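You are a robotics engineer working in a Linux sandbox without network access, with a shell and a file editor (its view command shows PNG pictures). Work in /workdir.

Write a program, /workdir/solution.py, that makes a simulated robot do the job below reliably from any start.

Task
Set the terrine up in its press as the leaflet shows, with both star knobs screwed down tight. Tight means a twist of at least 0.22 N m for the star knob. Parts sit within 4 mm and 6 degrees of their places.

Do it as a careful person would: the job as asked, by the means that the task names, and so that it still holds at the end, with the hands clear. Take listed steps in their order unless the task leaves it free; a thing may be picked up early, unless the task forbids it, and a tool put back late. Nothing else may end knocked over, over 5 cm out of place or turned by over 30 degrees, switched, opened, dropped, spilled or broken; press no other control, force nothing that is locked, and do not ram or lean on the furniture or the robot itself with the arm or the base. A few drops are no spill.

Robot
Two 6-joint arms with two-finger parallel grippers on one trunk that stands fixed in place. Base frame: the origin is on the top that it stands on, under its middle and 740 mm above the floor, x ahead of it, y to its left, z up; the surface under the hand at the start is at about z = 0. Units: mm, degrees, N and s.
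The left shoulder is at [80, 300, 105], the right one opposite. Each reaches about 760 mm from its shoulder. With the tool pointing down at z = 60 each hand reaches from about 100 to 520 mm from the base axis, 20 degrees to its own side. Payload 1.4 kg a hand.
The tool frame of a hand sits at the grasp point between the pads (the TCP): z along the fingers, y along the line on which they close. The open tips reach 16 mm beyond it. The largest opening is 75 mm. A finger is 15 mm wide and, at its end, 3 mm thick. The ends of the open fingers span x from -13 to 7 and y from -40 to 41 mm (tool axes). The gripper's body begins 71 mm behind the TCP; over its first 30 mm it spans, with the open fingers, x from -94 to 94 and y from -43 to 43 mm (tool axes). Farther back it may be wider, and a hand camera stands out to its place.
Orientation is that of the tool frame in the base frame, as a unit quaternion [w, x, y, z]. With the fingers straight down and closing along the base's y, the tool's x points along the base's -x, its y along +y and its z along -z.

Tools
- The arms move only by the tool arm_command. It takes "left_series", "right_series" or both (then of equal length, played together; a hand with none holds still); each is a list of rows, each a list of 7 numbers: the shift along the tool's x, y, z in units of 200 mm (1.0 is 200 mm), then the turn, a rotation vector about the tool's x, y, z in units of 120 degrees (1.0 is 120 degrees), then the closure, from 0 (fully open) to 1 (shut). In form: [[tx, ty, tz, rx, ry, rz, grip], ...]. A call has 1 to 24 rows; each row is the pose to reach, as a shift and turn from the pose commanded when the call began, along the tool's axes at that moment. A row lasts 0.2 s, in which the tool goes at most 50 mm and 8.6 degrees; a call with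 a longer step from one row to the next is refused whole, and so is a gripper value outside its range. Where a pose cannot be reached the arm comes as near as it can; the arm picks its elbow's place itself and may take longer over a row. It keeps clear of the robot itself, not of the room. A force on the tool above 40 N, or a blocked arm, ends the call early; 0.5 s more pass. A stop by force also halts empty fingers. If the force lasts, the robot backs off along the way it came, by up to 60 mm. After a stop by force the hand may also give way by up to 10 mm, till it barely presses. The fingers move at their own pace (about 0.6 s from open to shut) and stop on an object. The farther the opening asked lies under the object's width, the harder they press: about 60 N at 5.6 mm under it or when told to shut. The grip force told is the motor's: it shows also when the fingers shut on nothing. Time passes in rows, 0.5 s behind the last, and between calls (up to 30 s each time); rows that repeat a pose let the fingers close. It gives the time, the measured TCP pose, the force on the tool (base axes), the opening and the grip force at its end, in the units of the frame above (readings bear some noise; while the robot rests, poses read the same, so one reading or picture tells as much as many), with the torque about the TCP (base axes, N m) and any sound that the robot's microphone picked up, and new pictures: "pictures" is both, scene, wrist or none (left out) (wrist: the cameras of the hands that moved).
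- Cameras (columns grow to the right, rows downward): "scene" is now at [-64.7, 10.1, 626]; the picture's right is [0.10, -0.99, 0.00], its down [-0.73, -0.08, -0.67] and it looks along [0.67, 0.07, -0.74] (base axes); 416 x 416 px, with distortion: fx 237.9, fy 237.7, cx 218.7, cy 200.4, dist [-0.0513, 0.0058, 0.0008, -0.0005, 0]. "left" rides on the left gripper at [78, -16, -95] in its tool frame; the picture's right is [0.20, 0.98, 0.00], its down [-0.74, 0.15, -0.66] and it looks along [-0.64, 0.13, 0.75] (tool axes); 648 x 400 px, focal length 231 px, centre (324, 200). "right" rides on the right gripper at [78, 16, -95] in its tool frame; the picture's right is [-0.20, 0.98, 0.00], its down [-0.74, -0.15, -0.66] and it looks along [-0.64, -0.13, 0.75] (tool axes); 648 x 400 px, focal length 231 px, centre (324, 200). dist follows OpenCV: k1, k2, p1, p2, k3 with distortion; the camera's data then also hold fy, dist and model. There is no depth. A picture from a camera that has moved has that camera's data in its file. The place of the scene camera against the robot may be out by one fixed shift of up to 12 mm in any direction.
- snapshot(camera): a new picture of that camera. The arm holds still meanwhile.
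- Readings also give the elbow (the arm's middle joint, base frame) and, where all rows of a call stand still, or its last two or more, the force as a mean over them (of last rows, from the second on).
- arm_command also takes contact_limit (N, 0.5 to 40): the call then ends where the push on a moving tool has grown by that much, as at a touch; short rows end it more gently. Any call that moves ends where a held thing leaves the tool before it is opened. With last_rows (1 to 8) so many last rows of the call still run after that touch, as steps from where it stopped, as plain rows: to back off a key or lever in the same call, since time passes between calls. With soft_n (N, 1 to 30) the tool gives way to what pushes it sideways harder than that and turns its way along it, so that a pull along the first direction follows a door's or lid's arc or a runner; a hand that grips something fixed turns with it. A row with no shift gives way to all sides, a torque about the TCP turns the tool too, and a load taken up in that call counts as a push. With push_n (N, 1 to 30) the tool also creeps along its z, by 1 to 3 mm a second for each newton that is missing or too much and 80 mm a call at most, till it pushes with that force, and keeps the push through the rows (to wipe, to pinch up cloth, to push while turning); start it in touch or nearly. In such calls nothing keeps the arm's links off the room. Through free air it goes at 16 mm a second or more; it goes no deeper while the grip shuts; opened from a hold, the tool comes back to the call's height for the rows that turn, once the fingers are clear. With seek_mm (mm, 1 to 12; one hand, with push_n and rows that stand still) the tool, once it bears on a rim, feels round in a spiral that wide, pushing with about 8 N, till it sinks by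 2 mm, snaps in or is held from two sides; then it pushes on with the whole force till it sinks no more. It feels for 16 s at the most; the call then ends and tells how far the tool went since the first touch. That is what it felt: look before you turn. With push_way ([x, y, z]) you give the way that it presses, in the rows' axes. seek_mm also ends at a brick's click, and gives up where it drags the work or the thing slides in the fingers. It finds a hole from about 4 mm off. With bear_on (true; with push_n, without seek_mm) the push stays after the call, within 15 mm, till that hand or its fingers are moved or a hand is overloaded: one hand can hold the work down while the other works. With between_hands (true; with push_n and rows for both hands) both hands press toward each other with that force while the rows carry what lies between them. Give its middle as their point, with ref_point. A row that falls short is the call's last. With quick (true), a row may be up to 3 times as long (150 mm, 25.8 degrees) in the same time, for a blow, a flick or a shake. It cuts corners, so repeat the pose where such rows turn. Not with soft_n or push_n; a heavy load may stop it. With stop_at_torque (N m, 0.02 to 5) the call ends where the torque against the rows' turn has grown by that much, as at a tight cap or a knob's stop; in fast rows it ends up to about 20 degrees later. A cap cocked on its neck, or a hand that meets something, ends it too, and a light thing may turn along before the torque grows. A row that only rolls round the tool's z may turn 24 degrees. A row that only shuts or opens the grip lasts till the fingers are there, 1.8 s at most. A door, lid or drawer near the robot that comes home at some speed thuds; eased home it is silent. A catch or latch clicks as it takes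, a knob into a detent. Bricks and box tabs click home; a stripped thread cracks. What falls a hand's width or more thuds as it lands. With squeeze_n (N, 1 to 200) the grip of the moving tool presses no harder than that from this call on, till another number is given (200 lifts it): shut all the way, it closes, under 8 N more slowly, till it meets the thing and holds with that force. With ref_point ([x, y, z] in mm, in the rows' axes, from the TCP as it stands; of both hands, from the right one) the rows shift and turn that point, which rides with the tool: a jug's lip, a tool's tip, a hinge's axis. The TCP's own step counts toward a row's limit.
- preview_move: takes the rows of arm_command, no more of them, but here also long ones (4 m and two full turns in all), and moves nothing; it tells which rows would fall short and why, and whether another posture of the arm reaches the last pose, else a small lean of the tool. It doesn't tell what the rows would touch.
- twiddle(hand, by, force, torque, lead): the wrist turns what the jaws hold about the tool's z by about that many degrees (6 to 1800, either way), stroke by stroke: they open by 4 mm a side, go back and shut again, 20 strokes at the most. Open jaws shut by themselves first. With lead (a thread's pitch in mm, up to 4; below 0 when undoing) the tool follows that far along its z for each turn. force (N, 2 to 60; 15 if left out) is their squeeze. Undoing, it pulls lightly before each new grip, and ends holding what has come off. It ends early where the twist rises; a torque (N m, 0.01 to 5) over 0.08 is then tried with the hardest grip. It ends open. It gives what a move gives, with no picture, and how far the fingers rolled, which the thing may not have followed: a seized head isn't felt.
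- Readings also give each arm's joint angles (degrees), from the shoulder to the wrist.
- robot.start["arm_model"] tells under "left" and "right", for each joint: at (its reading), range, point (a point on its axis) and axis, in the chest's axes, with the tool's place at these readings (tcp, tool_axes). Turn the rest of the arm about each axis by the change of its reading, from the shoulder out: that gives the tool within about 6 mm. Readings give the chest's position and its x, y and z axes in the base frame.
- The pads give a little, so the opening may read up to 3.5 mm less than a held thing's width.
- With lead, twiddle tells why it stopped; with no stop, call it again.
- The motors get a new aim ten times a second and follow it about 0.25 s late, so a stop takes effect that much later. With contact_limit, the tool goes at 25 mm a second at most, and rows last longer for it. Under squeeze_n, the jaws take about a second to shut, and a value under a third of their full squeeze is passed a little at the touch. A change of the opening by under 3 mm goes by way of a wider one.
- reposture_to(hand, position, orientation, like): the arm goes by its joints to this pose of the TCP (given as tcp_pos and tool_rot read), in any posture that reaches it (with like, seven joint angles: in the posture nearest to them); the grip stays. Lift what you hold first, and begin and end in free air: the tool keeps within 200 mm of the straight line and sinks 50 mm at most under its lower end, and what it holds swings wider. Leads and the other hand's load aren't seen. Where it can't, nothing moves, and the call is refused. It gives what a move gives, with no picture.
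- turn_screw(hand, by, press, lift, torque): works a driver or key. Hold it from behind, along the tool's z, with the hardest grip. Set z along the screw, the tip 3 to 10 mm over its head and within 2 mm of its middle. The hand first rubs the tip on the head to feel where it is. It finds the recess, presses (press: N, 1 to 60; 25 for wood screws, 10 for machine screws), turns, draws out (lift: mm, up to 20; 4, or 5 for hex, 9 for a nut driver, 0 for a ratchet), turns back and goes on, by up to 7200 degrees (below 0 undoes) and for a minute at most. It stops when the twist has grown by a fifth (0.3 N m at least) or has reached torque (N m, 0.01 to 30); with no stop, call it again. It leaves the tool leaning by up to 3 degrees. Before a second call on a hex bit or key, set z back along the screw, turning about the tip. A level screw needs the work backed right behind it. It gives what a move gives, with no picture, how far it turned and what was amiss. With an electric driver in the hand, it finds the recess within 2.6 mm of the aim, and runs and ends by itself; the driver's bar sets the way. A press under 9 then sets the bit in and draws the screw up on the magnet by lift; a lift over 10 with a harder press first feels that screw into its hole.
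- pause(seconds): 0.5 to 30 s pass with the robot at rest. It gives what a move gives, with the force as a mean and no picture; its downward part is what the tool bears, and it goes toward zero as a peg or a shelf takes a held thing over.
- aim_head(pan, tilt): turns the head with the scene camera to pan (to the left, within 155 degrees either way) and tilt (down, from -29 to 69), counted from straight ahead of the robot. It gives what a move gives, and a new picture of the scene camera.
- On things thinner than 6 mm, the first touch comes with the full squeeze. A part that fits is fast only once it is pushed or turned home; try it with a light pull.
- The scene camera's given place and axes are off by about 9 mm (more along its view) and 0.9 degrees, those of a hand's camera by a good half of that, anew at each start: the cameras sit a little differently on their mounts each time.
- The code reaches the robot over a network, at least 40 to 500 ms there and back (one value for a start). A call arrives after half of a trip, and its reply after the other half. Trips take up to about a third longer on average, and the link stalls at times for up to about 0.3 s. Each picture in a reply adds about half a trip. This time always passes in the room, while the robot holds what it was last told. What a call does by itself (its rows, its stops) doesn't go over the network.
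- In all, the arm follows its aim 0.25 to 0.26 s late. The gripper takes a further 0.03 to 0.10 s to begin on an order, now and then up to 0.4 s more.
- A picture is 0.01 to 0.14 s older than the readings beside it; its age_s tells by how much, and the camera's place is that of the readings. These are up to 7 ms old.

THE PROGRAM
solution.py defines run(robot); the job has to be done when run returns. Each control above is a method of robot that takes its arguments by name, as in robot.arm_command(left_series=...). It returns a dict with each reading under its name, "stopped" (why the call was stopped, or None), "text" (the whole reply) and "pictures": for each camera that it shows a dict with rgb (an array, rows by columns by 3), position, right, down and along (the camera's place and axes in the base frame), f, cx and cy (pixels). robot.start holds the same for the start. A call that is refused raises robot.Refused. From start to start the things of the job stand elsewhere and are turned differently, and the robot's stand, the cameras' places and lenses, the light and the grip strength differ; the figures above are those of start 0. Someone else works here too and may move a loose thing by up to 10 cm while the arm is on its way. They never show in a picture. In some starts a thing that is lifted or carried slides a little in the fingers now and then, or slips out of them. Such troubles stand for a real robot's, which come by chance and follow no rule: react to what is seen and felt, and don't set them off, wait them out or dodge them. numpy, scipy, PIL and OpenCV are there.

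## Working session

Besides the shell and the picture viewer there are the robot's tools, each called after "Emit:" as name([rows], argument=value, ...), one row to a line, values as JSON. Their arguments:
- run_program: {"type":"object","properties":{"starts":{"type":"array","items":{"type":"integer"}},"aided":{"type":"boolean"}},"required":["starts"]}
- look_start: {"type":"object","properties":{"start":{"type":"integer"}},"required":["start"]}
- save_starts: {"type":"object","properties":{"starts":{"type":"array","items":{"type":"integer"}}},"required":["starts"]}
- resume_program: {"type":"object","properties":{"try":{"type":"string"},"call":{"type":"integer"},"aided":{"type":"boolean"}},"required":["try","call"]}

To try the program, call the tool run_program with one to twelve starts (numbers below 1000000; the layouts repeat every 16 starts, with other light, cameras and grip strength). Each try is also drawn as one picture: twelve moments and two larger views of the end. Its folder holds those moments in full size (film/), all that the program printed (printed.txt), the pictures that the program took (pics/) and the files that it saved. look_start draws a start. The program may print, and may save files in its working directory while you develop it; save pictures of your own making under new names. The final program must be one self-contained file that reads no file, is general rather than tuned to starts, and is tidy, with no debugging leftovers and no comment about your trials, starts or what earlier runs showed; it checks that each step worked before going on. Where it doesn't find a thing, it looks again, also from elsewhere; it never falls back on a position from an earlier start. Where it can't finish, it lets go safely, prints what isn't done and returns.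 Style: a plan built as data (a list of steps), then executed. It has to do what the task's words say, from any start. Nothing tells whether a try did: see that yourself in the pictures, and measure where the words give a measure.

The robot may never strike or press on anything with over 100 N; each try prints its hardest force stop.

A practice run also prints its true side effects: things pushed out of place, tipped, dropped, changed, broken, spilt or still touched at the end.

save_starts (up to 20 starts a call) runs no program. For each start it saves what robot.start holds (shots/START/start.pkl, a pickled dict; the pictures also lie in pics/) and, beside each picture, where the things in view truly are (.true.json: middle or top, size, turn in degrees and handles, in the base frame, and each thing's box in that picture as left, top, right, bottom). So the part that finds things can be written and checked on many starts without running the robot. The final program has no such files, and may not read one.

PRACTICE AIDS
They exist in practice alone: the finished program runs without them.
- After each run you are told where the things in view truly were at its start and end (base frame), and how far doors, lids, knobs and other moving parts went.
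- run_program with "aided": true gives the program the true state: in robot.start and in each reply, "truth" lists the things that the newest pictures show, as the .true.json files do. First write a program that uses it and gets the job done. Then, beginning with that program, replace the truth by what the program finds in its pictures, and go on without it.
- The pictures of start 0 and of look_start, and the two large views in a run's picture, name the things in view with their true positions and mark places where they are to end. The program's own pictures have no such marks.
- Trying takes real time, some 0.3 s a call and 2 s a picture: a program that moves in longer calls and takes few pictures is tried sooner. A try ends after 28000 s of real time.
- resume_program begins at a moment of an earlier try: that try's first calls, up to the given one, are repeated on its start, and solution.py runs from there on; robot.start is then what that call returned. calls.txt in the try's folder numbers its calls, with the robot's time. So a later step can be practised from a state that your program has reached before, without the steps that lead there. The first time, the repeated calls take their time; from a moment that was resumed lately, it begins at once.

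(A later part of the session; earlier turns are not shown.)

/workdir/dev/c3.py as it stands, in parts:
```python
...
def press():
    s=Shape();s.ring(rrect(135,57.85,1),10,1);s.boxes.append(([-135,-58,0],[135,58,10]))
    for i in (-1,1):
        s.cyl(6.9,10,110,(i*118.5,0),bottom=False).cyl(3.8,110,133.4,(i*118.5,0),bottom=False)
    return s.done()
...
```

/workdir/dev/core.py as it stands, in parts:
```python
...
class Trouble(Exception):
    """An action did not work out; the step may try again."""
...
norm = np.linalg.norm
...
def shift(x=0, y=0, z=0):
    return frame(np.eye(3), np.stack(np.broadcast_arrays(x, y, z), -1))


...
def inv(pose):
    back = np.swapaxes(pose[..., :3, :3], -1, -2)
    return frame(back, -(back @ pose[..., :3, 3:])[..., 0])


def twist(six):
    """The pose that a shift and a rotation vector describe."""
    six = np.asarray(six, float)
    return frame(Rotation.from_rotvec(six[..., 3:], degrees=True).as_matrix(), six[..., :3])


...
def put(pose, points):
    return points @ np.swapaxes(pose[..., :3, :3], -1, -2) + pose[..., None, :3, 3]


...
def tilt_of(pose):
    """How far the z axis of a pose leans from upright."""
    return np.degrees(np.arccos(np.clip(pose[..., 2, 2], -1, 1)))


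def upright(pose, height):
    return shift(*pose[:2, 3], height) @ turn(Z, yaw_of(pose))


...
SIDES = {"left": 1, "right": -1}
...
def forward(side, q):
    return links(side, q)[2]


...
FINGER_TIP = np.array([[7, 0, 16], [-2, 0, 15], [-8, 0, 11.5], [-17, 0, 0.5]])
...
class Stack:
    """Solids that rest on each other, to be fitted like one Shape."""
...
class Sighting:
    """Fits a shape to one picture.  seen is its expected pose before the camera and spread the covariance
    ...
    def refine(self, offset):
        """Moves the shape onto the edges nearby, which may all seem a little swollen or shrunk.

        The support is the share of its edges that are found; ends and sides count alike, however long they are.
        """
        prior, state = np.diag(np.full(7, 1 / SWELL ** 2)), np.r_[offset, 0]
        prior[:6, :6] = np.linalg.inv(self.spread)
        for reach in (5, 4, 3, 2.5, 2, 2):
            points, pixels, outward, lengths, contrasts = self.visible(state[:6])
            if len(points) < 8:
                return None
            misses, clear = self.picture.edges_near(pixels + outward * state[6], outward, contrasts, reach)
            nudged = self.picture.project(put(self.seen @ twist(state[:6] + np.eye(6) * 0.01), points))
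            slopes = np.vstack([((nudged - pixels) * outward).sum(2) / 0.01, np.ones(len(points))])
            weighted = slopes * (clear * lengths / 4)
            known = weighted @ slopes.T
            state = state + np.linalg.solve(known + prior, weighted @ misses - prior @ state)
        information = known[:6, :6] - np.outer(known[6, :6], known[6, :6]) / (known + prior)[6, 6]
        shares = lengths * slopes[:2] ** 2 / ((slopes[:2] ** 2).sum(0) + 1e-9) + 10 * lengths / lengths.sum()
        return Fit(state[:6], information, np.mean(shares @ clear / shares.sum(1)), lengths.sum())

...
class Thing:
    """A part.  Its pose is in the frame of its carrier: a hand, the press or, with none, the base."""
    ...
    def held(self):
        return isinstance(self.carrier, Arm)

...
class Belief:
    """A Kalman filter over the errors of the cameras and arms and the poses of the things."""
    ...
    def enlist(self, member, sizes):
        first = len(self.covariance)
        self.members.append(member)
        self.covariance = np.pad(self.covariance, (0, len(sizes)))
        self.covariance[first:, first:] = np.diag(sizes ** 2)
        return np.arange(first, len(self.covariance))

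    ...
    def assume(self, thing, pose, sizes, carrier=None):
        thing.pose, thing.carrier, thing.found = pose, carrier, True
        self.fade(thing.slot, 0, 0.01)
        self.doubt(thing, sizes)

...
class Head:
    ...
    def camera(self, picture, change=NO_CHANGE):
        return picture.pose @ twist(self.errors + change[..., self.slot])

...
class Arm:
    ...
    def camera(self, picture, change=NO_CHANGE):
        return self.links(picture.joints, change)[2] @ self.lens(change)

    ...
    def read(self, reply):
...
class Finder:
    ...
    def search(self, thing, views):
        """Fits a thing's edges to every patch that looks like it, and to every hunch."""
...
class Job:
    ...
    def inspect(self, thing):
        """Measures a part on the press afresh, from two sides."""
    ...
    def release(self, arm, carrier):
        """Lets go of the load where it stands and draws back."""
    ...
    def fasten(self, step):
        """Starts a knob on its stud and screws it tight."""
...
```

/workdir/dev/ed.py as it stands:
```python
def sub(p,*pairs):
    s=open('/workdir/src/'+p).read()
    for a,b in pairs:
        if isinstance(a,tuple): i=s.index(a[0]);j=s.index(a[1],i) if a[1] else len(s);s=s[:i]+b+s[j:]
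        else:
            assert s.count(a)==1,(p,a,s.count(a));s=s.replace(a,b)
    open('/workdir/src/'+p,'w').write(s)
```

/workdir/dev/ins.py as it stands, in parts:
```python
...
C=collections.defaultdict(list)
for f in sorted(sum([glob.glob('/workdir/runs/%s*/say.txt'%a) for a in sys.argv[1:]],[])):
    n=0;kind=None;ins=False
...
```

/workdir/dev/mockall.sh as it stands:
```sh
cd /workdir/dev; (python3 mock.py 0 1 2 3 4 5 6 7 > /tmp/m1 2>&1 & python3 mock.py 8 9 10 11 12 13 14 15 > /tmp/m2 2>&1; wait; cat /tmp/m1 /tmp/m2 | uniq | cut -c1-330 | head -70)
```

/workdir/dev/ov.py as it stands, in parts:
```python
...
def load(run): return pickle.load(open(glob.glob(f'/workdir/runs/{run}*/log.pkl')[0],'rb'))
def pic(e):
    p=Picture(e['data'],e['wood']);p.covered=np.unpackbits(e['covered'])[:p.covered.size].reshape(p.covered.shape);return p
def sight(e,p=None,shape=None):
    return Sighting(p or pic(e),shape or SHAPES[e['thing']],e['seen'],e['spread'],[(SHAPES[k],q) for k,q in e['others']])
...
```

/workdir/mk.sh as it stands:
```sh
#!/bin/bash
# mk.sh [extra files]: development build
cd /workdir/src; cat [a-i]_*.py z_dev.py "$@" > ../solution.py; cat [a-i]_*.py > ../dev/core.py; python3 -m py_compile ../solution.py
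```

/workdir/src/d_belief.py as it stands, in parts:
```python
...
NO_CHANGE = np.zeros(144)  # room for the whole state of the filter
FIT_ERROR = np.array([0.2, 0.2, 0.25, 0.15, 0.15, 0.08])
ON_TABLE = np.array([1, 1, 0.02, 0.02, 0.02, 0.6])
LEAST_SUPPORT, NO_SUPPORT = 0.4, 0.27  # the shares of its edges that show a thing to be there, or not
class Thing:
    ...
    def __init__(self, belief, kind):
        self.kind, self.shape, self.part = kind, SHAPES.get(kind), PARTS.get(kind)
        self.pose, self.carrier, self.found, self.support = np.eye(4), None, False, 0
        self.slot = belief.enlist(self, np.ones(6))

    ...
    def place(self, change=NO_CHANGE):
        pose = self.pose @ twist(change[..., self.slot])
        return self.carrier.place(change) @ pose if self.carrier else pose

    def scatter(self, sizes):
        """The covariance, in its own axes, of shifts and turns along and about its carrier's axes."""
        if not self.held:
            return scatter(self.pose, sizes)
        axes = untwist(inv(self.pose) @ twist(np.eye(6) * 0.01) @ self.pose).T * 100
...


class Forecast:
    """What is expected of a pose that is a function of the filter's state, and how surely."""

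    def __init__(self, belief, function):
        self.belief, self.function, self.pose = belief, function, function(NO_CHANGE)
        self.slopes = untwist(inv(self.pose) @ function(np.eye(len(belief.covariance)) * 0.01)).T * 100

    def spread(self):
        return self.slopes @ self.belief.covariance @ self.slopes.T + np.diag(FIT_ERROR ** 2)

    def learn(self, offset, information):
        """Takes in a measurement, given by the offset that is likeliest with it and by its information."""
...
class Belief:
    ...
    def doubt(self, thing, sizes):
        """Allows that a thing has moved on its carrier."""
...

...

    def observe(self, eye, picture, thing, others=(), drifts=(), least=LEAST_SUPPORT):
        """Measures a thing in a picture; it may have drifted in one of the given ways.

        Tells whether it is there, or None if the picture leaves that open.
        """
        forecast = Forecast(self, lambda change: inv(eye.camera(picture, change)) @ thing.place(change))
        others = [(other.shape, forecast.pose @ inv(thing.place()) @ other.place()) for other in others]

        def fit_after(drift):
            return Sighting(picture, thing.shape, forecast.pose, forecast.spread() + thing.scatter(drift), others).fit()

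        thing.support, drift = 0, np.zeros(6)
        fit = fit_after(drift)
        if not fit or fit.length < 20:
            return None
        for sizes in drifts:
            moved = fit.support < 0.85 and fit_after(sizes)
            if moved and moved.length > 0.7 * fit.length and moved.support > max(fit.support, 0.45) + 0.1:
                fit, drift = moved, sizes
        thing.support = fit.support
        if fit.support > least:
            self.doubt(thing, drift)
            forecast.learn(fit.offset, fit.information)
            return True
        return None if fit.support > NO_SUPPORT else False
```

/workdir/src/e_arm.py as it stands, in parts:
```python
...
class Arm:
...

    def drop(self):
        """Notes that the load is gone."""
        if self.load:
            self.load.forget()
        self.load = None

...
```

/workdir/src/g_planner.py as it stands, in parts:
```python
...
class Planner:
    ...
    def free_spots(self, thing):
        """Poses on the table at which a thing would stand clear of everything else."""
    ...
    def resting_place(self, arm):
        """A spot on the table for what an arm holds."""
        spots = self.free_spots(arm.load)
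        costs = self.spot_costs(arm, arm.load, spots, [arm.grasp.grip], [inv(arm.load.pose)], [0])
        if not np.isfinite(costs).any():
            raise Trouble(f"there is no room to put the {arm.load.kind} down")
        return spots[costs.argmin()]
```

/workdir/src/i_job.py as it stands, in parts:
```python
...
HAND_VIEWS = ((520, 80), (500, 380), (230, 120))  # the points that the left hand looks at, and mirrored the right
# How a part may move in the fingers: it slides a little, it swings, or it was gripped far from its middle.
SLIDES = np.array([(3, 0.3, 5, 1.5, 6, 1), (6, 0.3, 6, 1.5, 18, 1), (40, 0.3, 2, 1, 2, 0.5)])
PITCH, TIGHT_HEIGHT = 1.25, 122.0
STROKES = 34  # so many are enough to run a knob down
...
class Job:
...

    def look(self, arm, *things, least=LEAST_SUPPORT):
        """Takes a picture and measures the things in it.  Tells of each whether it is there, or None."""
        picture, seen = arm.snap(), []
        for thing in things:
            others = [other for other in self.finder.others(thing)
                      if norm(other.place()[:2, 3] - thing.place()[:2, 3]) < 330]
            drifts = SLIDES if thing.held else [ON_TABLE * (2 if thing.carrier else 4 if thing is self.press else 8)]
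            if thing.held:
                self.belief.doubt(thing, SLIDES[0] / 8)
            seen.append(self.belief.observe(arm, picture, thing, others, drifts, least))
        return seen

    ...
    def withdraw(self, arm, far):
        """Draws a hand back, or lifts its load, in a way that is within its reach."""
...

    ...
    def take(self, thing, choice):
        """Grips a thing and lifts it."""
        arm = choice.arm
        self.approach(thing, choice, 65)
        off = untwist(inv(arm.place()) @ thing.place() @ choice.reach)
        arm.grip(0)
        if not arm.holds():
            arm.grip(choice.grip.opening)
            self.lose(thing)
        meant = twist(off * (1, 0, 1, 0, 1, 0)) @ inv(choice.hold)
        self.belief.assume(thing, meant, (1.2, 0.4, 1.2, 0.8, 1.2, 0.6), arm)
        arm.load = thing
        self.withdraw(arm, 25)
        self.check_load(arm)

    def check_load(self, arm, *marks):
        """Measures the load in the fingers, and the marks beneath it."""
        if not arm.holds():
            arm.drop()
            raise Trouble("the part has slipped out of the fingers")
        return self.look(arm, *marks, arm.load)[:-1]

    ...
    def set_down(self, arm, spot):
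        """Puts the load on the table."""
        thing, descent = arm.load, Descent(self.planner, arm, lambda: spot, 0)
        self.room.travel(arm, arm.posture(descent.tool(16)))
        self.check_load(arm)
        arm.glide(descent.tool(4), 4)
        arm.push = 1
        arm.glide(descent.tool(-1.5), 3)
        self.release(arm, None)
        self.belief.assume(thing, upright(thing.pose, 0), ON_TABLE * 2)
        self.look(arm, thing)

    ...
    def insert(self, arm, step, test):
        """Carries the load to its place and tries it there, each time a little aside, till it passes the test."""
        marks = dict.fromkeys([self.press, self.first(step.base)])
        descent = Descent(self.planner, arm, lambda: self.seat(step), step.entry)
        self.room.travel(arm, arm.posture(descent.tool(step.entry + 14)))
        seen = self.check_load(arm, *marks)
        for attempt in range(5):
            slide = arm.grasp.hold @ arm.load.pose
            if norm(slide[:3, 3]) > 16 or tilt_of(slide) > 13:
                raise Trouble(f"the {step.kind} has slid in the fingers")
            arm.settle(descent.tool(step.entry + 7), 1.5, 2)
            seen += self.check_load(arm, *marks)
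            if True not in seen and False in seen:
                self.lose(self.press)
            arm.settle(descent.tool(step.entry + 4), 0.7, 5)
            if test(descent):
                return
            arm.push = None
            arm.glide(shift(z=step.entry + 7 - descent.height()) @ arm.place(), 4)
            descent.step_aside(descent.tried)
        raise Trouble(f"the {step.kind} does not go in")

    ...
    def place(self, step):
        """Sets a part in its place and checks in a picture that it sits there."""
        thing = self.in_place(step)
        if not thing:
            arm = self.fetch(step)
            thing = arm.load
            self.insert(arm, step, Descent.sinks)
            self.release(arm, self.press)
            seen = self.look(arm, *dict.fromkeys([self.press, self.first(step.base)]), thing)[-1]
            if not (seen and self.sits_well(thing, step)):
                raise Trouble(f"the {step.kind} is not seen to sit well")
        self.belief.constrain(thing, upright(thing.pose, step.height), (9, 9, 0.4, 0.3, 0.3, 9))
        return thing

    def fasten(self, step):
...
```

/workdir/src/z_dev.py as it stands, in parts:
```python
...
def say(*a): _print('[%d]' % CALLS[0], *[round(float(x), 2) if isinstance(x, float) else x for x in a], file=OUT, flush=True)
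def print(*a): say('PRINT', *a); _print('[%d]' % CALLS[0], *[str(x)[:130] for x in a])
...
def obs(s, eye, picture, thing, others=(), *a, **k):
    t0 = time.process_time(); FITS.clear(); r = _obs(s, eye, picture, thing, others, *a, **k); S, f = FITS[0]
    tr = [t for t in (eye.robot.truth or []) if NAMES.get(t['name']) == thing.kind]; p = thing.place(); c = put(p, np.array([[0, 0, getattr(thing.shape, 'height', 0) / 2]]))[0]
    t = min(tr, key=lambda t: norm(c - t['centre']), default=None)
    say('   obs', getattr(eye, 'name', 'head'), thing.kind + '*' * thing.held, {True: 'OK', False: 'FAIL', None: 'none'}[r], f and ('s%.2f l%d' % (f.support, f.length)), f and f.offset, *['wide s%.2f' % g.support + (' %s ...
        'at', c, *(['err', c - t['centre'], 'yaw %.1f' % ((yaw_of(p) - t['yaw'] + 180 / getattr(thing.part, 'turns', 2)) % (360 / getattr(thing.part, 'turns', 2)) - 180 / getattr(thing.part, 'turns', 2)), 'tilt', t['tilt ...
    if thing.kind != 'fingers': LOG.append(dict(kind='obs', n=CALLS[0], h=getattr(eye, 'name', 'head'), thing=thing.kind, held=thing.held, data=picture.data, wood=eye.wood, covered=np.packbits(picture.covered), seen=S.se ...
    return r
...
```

View /workdir/v/a.png

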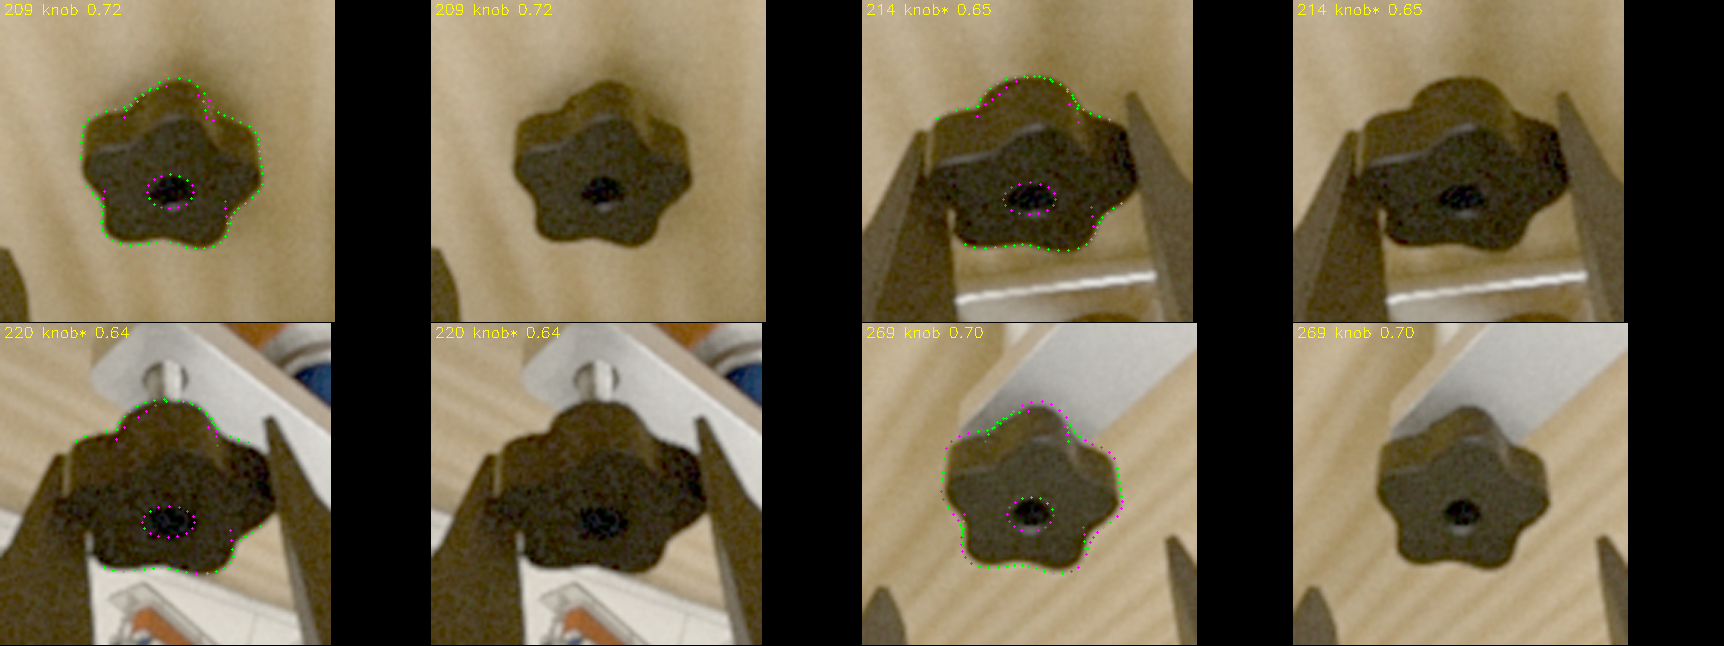

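```bash
cd /workdir; cat > dev/sw.py <<'E'
from ov import *
import core,inspect,textwrap,re
src=textwrap.dedent(inspect.getsource(Sighting.refine)).replace('    information =','    LAST.append(state[6])\n    information =')
core.LAST=[];ns={};exec(src,vars(core),ns);Sighting.refine=ns['refine']
for run in sys.argv[1:]:
    L=load(run);txt=open(glob.glob(f'/workdir/runs/{run}*/say.txt')[0]).read()
    fin=[(int(m[1]),np.array(m[2].split(),float)) for m in re.finditer(r'\[(\d+)\] +mv fasten.release.relax \[([^]]*)\]',txt)]
    E=[e for e in L if e['kind']=='obs' and e['thing']=='knob' and e['h']!='head' and e['fit']]
    for i,e in enumerate(E):
        if e['held'] and not E[i-1]['held']:
            out=[]
            for sw in (0.5,1,3):
                core.SWELL=sw
                sight(E[i-1]).refine(E[i-1]['fit'][0]);a=core.LAST[-1]
                f=sight(e).refine(e['fit'][0]);v=inv(e['seen'])[:3,3]-(0,0,12);v/=-norm(v)
                out.append('sw%.1f: table %.2f held %.2f depth %.1f'%(sw,a,core.LAST[-1],(put(twist(f.offset),np.array([[0,0,12.]]))[0]-(0,0,12))@v))
            z=[o for n,o in fin if n>e['n']][:1]
            print(run[-2:],e['n'],' | '.join(out),'final',z and z[0][:3])
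E
./py dev/sw.py 020_start6{0,1,2,3,4,5,6,7,8,9} | cut -c1-200
```

```text
60 209 sw0.5: table -0.36 held -0.25 depth -0.6 | sw1.0: table -0.40 held -0.29 depth -0.7 | sw3.0: table -0.42 held -0.30 depth -0.7 final [-0.  -1.2 -0.4]
60 312 sw0.5: table -0.01 held 0.25 depth 0.6 | sw1.0: table -0.01 held 0.31 depth 0.9 | sw3.0: table -0.01 held 0.34 depth 1.0 final [-2.8 -2.4 -2. ]
61 214 sw0.5: table -0.48 held 0.15 depth 1.4 | sw1.0: table -0.55 held 0.18 depth 1.6 | sw3.0: table -0.58 held 0.20 depth 1.6 final [-2.9 -1.5 -4.1]
61 351 sw0.5: table -0.79 held -0.38 depth 1.5 | sw1.0: table -0.88 held -0.46 depth 1.3 | sw3.0: table -0.91 held -0.49 depth 1.2 final [-0.5 -3.  -1.7]
62 209 sw0.5: table -0.26 held -0.01 depth 0.3 | sw1.0: table -0.30 held -0.02 depth 0.3 | sw3.0: table -0.32 held -0.02 depth 0.2 final [ 1.4  1.2 -1.3]
62 321 sw0.5: table -0.17 held 0.06 depth -0.2 | sw1.0: table -0.19 held 0.07 depth -0.2 | sw3.0: table -0.20 held 0.07 depth -0.2 final [ 1.4 -0.7 -1.3]
63 213 sw0.5: table -0.45 held -0.31 depth -0.2 | sw1.0: table -0.50 held -0.35 depth -0.3 | sw3.0: table -0.51 held -0.37 depth -0.4 final [ 0.1  1.8 -0.5]
63 312 sw0.5: table -0.35 held -0.03 depth 0.8 | sw1.0: table -0.40 held -0.04 depth 0.8 | sw3.0: table -0.42 held -0.04 depth 0.8 final [ 2.   1.5 -1.9]
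64 195 sw0.5: table -0.55 held -0.08 depth 0.5 | sw1.0: table -0.63 held -0.09 depth 0.5 | sw3.0: table -0.65 held -0.10 depth 0.5 final [ 2.   0.4 -2.7]
64 296 sw0.5: table -0.06 held 0.02 depth -1.8 | sw1.0: table -0.07 held 0.02 depth -1.8 | sw3.0: table -0.07 held 0.02 depth -1.8 final [ 0.6  0.1 -0. ]
65 274 sw0.5: table -0.27 held 0.19 depth 1.1 | sw1.0: table -0.33 held 0.29 depth 1.4 | sw3.0: table -0.35 held 0.35 depth 1.6 final [ 1.3  1.6 -2.5]
65 382 sw0.5: table -0.58 held -0.55 depth -0.6 | sw1.0: table -0.67 held -0.68 depth -1.0 | sw3.0: table -0.72 held -0.74 depth -1.1 final [ 1.2  0.6 -0.9]
66 199 sw0.5: table -0.52 held -0.21 depth 1.4 | sw1.0: table -0.60 held -0.27 depth 1.2 | sw3.0: table -0.63 held -0.29 depth 1.2 final [ 0.1 -1.8 -2.2]
66 309 sw0.5: table -0.56 held -0.19 depth 0.7 | sw1.0: table -0.71 held -0.24 depth 0.6 | sw3.0: table -0.76 held -0.26 depth 0.5 final [-1.2 -2.  -1.5]
67 224 sw0.5: table -0.21 held -0.21 depth -1.4 | sw1.0: table -0.25 held -0.28 depth -1.6 | sw3.0: table -0.27 held -0.31 depth -1.7 final [ 1.7  0.5 -2.4]
67 329 sw0.5: table -0.31 held -0.70 depth -1.9 | sw1.0: table -0.35 held -0.83 depth -2.3 | sw3.0: table -0.36 held -0.88 depth -2.5 final [ 1.4  1.1 -0.2]
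68 221 sw0.5: table -0.63 held -0.41 depth -0.4 | sw1.0: table -0.72 held -0.51 depth -0.6 | sw3.0: table -0.75 held -0.55 depth -0.7 final [-1.1 -1.8 -1.1]
68 323 sw0.5: table -0.37 held -0.25 depth -0.1 | sw1.0: table -0.41 held -0.30 depth -0.2 | sw3.0: table -0.43 held -0.31 depth -0.2 final [ 0.3 -2.3 -0.1]
69 214 sw0.5: table -0.54 held -0.40 depth -0.7 | sw1.0: table -0.61 held -0.48 depth -0.9 | sw3.0: table -0.64 held -0.51 depth -1.0 final [-1.9  0.6 -1.7]
69 321 sw0.5: table -0.44 held -0.41 depth -0.1 | sw1.0: table -0.50 held -0.47 depth -0.3 | sw3.0: table -0.51 held -0.48 depth -0.4 final [ 1.1  1.  -1.6]
```

```bash
cd /workdir; cat > /tmp/e.py <<'E'
from ed import sub
sub('d_belief.py',
('''ON_TABLE = np''','''STACK_ERROR = 4 * FIT_ERROR
ON_TABLE = np'''),
('''        self.pose, self.carrier, self.found, self.support = np.eye(4), None, False, 0
''','''        self.pose, self.carrier, self.found, self.support, self.riders = np.eye(4), None, False, 0, []
'''),
('''    def __init__(self, belief, function):
        self.belief, self.function, self.pose = belief, function, function(NO_CHANGE)
''','''    def __init__(self, belief, function, error=FIT_ERROR):
        self.belief, self.function, self.pose, self.error = belief, function, function(NO_CHANGE), error
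'''),
('np.diag(FIT_ERROR ** 2)','np.diag(self.error ** 2)'),
(('''    def observe(self, eye''',None),
'''    def observe(self, eye, picture, thing, others=(), drifts=(), least=LEAST_SUPPORT):
        """Measures a thing in a picture; it may have drifted in one of the given ways.

        Tells whether it is there, or None if the picture leaves that open.  A thing with riders is first
        fitted together with them, lest their edges be taken for its own.
        """
        def measure(shape, hiding, drifts, error):
            forecast = Forecast(self, lambda change: inv(eye.camera(picture, change)) @ thing.place(change), error)
            hiding = [(other.shape, forecast.pose @ inv(thing.place()) @ other.place()) for other in hiding]

            def fit_after(drift):
                return Sighting(picture, shape, forecast.pose, forecast.spread() + thing.scatter(drift), hiding).fit()

            drift = np.zeros(6)
            fit = fit_after(drift)
            if not fit or fit.length < 20:
                return np.nan
            for sizes in drifts:
                moved = fit.support < 0.75 and fit_after(sizes)
                if moved and moved.length > 0.7 * fit.length and moved.support > max(fit.support, 0.45) + 0.1:
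                    fit, drift = moved, sizes
            if fit.support > least:
                self.doubt(thing, drift)
                forecast.learn(fit.offset, fit.information)
            return fit.support

        if thing.riders:
            stack = Stack([(thing.shape, np.eye(4))] + [(rider.shape, rider.pose) for rider in thing.riders])
            thing.support = measure(stack, [other for other in others if other not in thing.riders], drifts, STACK_ERROR)
            if thing.support > least:
                measure(thing.shape, others, (), FIT_ERROR)
        else:
            thing.support = measure(thing.shape, others, drifts, FIT_ERROR)
        return True if thing.support > least else False if thing.support < NO_SUPPORT else None
'''))
E
grep -n "support" src/[e-i]*.py
```

```text
src/h_survey.py:95:                        yield Find(score + fit.support - 0.12 * self.doubts(thing, pose), pose, carrier, eye, picture)
src/i_job.py:190:            supports = []
src/i_job.py:193:                supports.append(self.press.support)
src/i_job.py:195:            return np.array(supports), self.belief.backup()
src/i_job.py:206:            supports, best = max((learn(pictures[i:] + pictures[:i]) for i in range(len(pictures))),
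src/i_job.py:209:            if (supports > 0.47).sum() >= 4:
src/i_job.py:260:            least = (0.6 if distance > 8 else thing.support - 0.22) if wary else 0
```

```bash
cd /workdir; sed -i 's/return np.nan/return NO_SUPPORT/; s/fit.support < 0.75 and/fit.support < 0.85 and/' /tmp/e.py; cat >> /tmp/e.py <<'E'
sub('d_belief.py',('''            thing.support = measure(stack, [other for other in others if other not in thing.riders], drifts, STACK_ERROR)
''','''            rest = [other for other in others if other not in thing.riders]
            thing.support = measure(stack, rest, drifts, STACK_ERROR)
'''))
sub('e_arm.py',
('''    def drop(self):''','''    def check_slide(self):
        slide = self.grasp.hold @ self.load.pose
        if norm(slide[:3, 3]) > 16 or tilt_of(slide) > 13:
            raise Trouble(f"the {self.load.kind} has slid in the fingers")

    def overhang(self):
        """How far the finger tips seem to stand out below the load."""
        return max(0, -put(inv(self.load.pose), FINGER_TIP)[:, 2].min())

    def drop(self):'''))
sub('g_planner.py',
('''        spots = self.free_spots(arm.load)
''','''        spots = shift(z=arm.overhang()) @ self.free_spots(arm.load)
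'''))
sub('i_job.py',
('''# How a part may move in the fingers: it slides a little, it swings, or it was gripped far from its middle.
SLIDES = np.array([(3, 0.3, 5, 1.5, 6, 1), (6, 0.3, 6, 1.5, 18, 1), (40, 0.3, 2, 1, 2, 0.5)])
''','''# How a part may come to lie otherwise in the fingers: it slides, it swings, or it was gripped far from its middle.
SLIDE, SWING, OFF_MIDDLE = np.array([(3, 0.3, 5, 1.5, 6, 1), (6, 0.3, 6, 1.5, 18, 1), (40, 0.3, 2, 1, 2, 0.5)])
'''),
('''def look(self, arm, *things, least=LEAST_SUPPORT):''','''def look(self, arm, *things, least=LEAST_SUPPORT, slides=(SLIDE, SWING)):'''),
('drifts = SLIDES if','drifts = slides if'),('SLIDES[0] / 8','SLIDE / 8'),
('''        self.withdraw(arm, 25)
        self.check_load(arm)

    def check_load(self, arm, *marks):''','''        self.withdraw(arm, 25)
        self.check_load(arm, slides=(SLIDE, SWING, OFF_MIDDLE))
        arm.check_slide()

    def check_load(self, arm, *marks, **options):'''),
('return self.look(arm, *marks, arm.load)[:-1]','return self.look(arm, *marks, arm.load, **options)[:-1]'),
('''lambda: spot, 0)''','''lambda: upright(spot, arm.overhang()), 0)'''),
('''            slide = arm.grasp.hold @ arm.load.pose
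            if norm(slide[:3, 3]) > 16 or tilt_of(slide) > 13:
                raise Trouble(f"the {step.kind} has slid in the fingers")
''','''            arm.check_slide()
'''),
('''(9, 9, 0.4, 0.3, 0.3, 9))
''','''(9, 9, 0.4, 0.3, 0.3, 9))
        self.press.riders.append(thing)
'''))
sub('z_dev.py',
("*['wide s%.2f' % g.support","*[('alone' if thing.riders and S_.shape is thing.shape else 'wide') + ' s%.2f' % g.support"),
("if g.support > f.support + 0.1 else '') for _, g in","if g.support > f.support + 0.1 or thing.riders and S_.shape is thing.shape else '') for S_, g in"),
("others=[(o.kind, p) for o, (_, p) in zip(others, S.others)]","others=[(o.kind, S.seen @ inv(p) @ o.place()) for o in others], riders=[(o.kind, o.pose) for o in thing.riders]"))
E
./py /tmp/e.py && ./mk.sh && sed -n '/^def obs/,/^Belief.observe/p' src/z_dev.py | cut -c1-250; sed -n '/def set_down/,/def seat/p' src/i_job.py
```

```text
def obs(s, eye, picture, thing, others=(), *a, **k):
    t0 = time.process_time(); FITS.clear(); r = _obs(s, eye, picture, thing, others, *a, **k); S, f = FITS[0]
    tr = [t for t in (eye.robot.truth or []) if NAMES.get(t['name']) == thing.kind]; p = thing.place(); c = put(p, np.array([[0, 0, getattr(thing.shape, 'height', 0) / 2]]))[0]
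    t = min(tr, key=lambda t: norm(c - t['centre']), default=None)
    say('   obs', getattr(eye, 'name', 'head'), thing.kind + '*' * thing.held, {True: 'OK', False: 'FAIL', None: 'none'}[r], f and ('s%.2f l%d' % (f.support, f.length)), f and f.offset, *[('alone' if thing.riders and S_.shape is thing.shape else 'wid
        'at', c, *(['err', c - t['centre'], 'yaw %.1f' % ((yaw_of(p) - t['yaw'] + 180 / getattr(thing.part, 'turns', 2)) % (360 / getattr(thing.part, 'turns', 2)) - 180 / getattr(thing.part, 'turns', 2)), 'tilt', t['tilt']] if t else []))
    if thing.kind != 'fingers': LOG.append(dict(kind='obs', n=CALLS[0], h=getattr(eye, 'name', 'head'), thing=thing.kind, held=thing.held, data=picture.data, wood=eye.wood, covered=np.packbits(picture.covered), seen=S.seen, spread=S.spread, others=[(
    return r
Belief.observe = obs
    def set_down(self, arm, spot):
        """Puts the load on the table."""
        thing, descent = arm.load, Descent(self.planner, arm, lambda: upright(spot, arm.overhang()), 0)
        self.room.travel(arm, arm.posture(descent.tool(16)))
        self.check_load(arm)
        arm.glide(descent.tool(4), 4)
        arm.push = 1
        arm.glide(descent.tool(-1.5), 3)
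        self.release(arm, None)
        self.belief.assume(thing, upright(thing.pose, 0), ON_TABLE * 2)
        self.look(arm, thing)

    def seat(self, step):
```

```bash
cd /workdir; cat > dev/drops.py <<'E'
from ov import *
import re
for d in sorted(sum([glob.glob('/workdir/runs/%s*/'%a) for a in sys.argv[1:]],[])):
    txt=open(d+'say.txt').read() if os.path.exists(d+'say.txt') else ''
    ns=[int(m[1]) for m in re.finditer(r'\[(\d+)\] +REPLY: stopped[^\n]*left the tool',txt)]
    if not ns: continue
    L=pickle.load(open(d+'log.pkl','rb'))
    for n in ns:
        i=next(i for i,e in enumerate(L) if e['kind']=='move' and e['n']==n);e=L[i]
        prev=[x for x in L[:i] if x['kind']=='move' and x['h']==e['h']]
        k=max(j for j,x in enumerate(prev) if not x['load']);g=prev[k];held=next(x for x in prev[k+1:])['load']
        P=[x for x in L[:i] if x['kind']=='obs' and x['thing']=='press'][-1]['place']
        s=SIDES[e['h']];a=(forward(s,g['q'])@held[1])[:3,3];b=(forward(s,e['q'])@held[1])[:3,3]
        print(d.split('/')[-2],n,held[0],e['who'][-2:],'calls since grip',n-g['n'],'moved %.0f'%norm((b-a)[:2]),'height %.0f'%(b-a)[2],'on press',put(inv(P),b[None])[0][:2].round(),'from',put(inv(P),a[None])[0][:2].round(),re.search(r'\[%d\] +REPLY: stopped in (row \d+)'%n,txt)[1])
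E
./py dev/drops.py 014 015 016 017 018 020 | cut -c1-200
```

```text
Traceback (most recent call last):
  File "/workdir/dev/drops.py", line 11, in <module>
    k=max(j for j,x in enumerate(prev) if not x['load']);g=prev[k];held=next(x for x in prev[k+1:])['load']
                                                                        ~~~~^^^^^^^^^^^^^^^^^^^^^^^
StopIteration
```

```bash
cd /workdir; sed -i 's/held=next(x for x in prev\[k+1:\])\[.load.\]/held=next((x["load"] for x in prev[k+1:]),("?",np.eye(4)))/' dev/drops.py; ./py dev/drops.py 014 015 016 017 018 020 | cut -c1-200
```

```text
015_start16 191 ? ['take', 'glide'] calls since grip 1 moved 5 height 32 on press [-2. -4.] from [-6. -1.] row 8
015_start29 186 bar ['insert', 'travel'] calls since grip 3 moved 124 height 163 on press [ -1. -17.] from [ -26. -138.] row 10
018_start48 96 plate ['insert', 'travel'] calls since grip 3 moved 111 height 132 on press [ 231. -369.] from [ 279. -469.] row 10
018_start48 113 ? ['free_hands', 'grip'] calls since grip 16 moved 0 height 0 on press [-576.  475.] from [-576.  475.] row 1
018_start48 247 plate ['insert', 'travel'] calls since grip 3 moved 49 height 149 on press [-65. -83.] from [-102. -114.] row 7
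018_start50 178 bar ['insert', 'travel'] calls since grip 3 moved 156 height 148 on press [48. 48.] from [ 58. 204.] row 11
018_start53 117 plate ['insert', 'travel'] calls since grip 3 moved 216 height 115 on press [139. -77.] from [ 269. -250.] row 11
018_start53 577 plate ['insert', 'travel'] calls since grip 3 moved 124 height 132 on press [ 2. 20.] from [ 19. 143.] row 9
018_start59 42 tray ['insert', 'travel'] calls since grip 4 moved 376 height 43 on press [ 9. -4.] from [-366.    8.] row 8
020_start60 52 mould ['insert', 'travel'] calls since grip 3 moved 107 height 125 on press [  85. -101.] from [ 192. -115.] row 11
020_start62 159 bar ['insert', 'travel'] calls since grip 3 moved 68 height 157 on press [ -87. -248.] from [-143. -287.] row 10
020_start68 178 bar ['insert', 'travel'] calls since grip 3 moved 179 height 170 on press [15. 48.] from [-60. 210.] row 12
020_start71 864 bar ['set_down', 'travel'] calls since grip 58 moved 152 height 217 on press [-36.  36.] from [-180.   88.] row 4
```

```bash
cd /workdir; cat >> dev/drops.py <<'E'
        t=[x for x in L[i:] if x['kind'] in('obs','scene') and x.get('truth')]
        NM={'bar':'bridge bar','plate':'pressing plate','tray':'drip tray','mould':'terrine mould'}
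        u=next((u for x in t for u in x['truth'] if u['name']==NM.get(held[0])),None)
        path=(forward(s,e['aims'])@held[1])[:,:3,3];path=put(inv(P),path).round().astype(int)
        if u: print('      landed',put(inv(P),np.array([u['centre']]))[0].round(),'tilt',u['tilt'],'path',' '.join('%d,%d,%d'%tuple(p) for p in path[1:13:2]))
E
./py dev/drops.py 015 016 017 018 020 | grep -v "^0.* ? " | cut -c1-170
```

```text
015_start29 186 bar ['insert', 'travel'] calls since grip 3 moved 124 height 163 on press [ -1. -17.] from [ -26. -138.] row 10
      landed [   3. -130.    6.] tilt 180 path -24,-119,83 -11,-107,128 -9,-68,150 1,-26,169 -7,1,157 -9,6,154
018_start48 96 plate ['insert', 'travel'] calls since grip 3 moved 111 height 132 on press [ 231. -369.] from [ 279. -469.] row 10
      landed [ 238. -434.   18.] tilt 0 path 270,-455,48 250,-436,96 232,-408,127 227,-361,128 217,-314,131 204,-268,133
018_start48 247 plate ['insert', 'travel'] calls since grip 3 moved 49 height 149 on press [-65. -83.] from [-102. -114.] row 7
      landed [ -86. -108.   18.] tilt 0 path -91,-101,79 -94,-103,139 -59,-74,154 -23,-39,149 9,-8,131 7,-2,111
018_start50 178 bar ['insert', 'travel'] calls since grip 3 moved 156 height 148 on press [48. 48.] from [ 58. 204.] row 11
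      landed [ 57. 125.   6.] tilt 0 path 71,168,67 72,134,93 68,100,119 58,66,145 43,34,170 25,10,167
018_start53 117 plate ['insert', 'travel'] calls since grip 3 moved 216 height 115 on press [139. -77.] from [ 269. -250.] row 11
      landed [ 199. -134.   18.] tilt 0 path 249,-205,56 224,-164,76 194,-127,95 159,-93,112 120,-65,127 76,-41,139
018_start53 577 plate ['insert', 'travel'] calls since grip 3 moved 124 height 132 on press [ 2. 20.] from [ 19. 143.] row 9
      landed [  7. 119.  18.] tilt 0 path 18,129,96 15,88,118 6,43,136 -5,8,137 -3,16,94 -2,17,88
018_start59 42 tray ['insert', 'travel'] calls since grip 4 moved 376 height 43 on press [ 9. -4.] from [-366.    8.] row 8
      landed [  2. -10.  26.] tilt 7 path -362,12,90 -352,5,142 -306,25,161 -257,33,182 -204,31,202 -151,18,219
020_start60 52 mould ['insert', 'travel'] calls since grip 3 moved 107 height 125 on press [  85. -101.] from [ 192. -115.] row 11
      landed [ 127. -136.   30.] tilt 0 path 156,-133,88 124,-139,134 104,-122,136 93,-107,130 80,-92,128 69,-76,125
020_start62 159 bar ['insert', 'travel'] calls since grip 3 moved 68 height 157 on press [ -87. -248.] from [-143. -287.] row 10
      landed [-123. -299.    6.] tilt 0 path -126,-289,77 -119,-298,126 -103,-278,147 -83,-243,157 -65,-208,165 -50,-172,171
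020_start68 178 bar ['insert', 'travel'] calls since grip 3 moved 179 height 170 on press [15. 48.] from [-60. 210.] row 12
      landed [ -4. 120.   6.] tilt 0 path -38,180,58 -20,148,91 -5,114,121 8,80,149 16,46,174 16,16,180
020_start71 864 bar ['set_down', 'travel'] calls since grip 58 moved 152 height 217 on press [-36.  36.] from [-180.   88.] row 4
```

```bash
cd /workdir; (bash dev/mockall.sh | grep -c "both knobs are tight"); ./py dev/smoke.py 2>&1 | tail -5 | cut -c1-200; cat > /tmp/t.py <<'E'
# replay of the two-stage observation on a logged picture
from ov import *
e=[e for e in load('020_start71') if e['kind']=='obs' and e['n']==167 and e['thing']=='press'][0]
B=Belief();P=Thing(B,'press');B.assume(P,np.eye(4),ON_TABLE*0)
class Eye:
    def __init__(s): s.slot=B.enlist(s,np.ones(6));s.e=np.zeros(6);B.covariance[np.ix_(s.slot,s.slot)]=e['spread']
    def correct(s,c): s.e+=c
    def camera(s,p,change=NO_CHANGE): return inv(e['seen']@twist(s.e+change[...,s.slot]))
eye=Eye();O=[]
for k,p in e['others']:
    t=Thing(B,k);B.assume(t,inv(e['seen'])@p,ON_TABLE*0.3,P);O.append(t)
    if k in('tray','mould','plate','block'): P.riders.append(t)
print(B.observe(eye,pic(e),P,O,[ON_TABLE*4]),P.support,eye.e)
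E
./py /tmp/t.py
```

```text
16
[26] To place the tray: the press is not where it was thought to be.
[49] To place the tray: the press is not where it was thought to be.
[52] Not done: place the tray, place the mould, place the plate, place the block, place the block, place the bar, fasten the knob, fast
[52] real 65 cpu 65
True 0.6452795857548406 [-1.54  0.79  0.38 -0.02  0.12  0.26]
```

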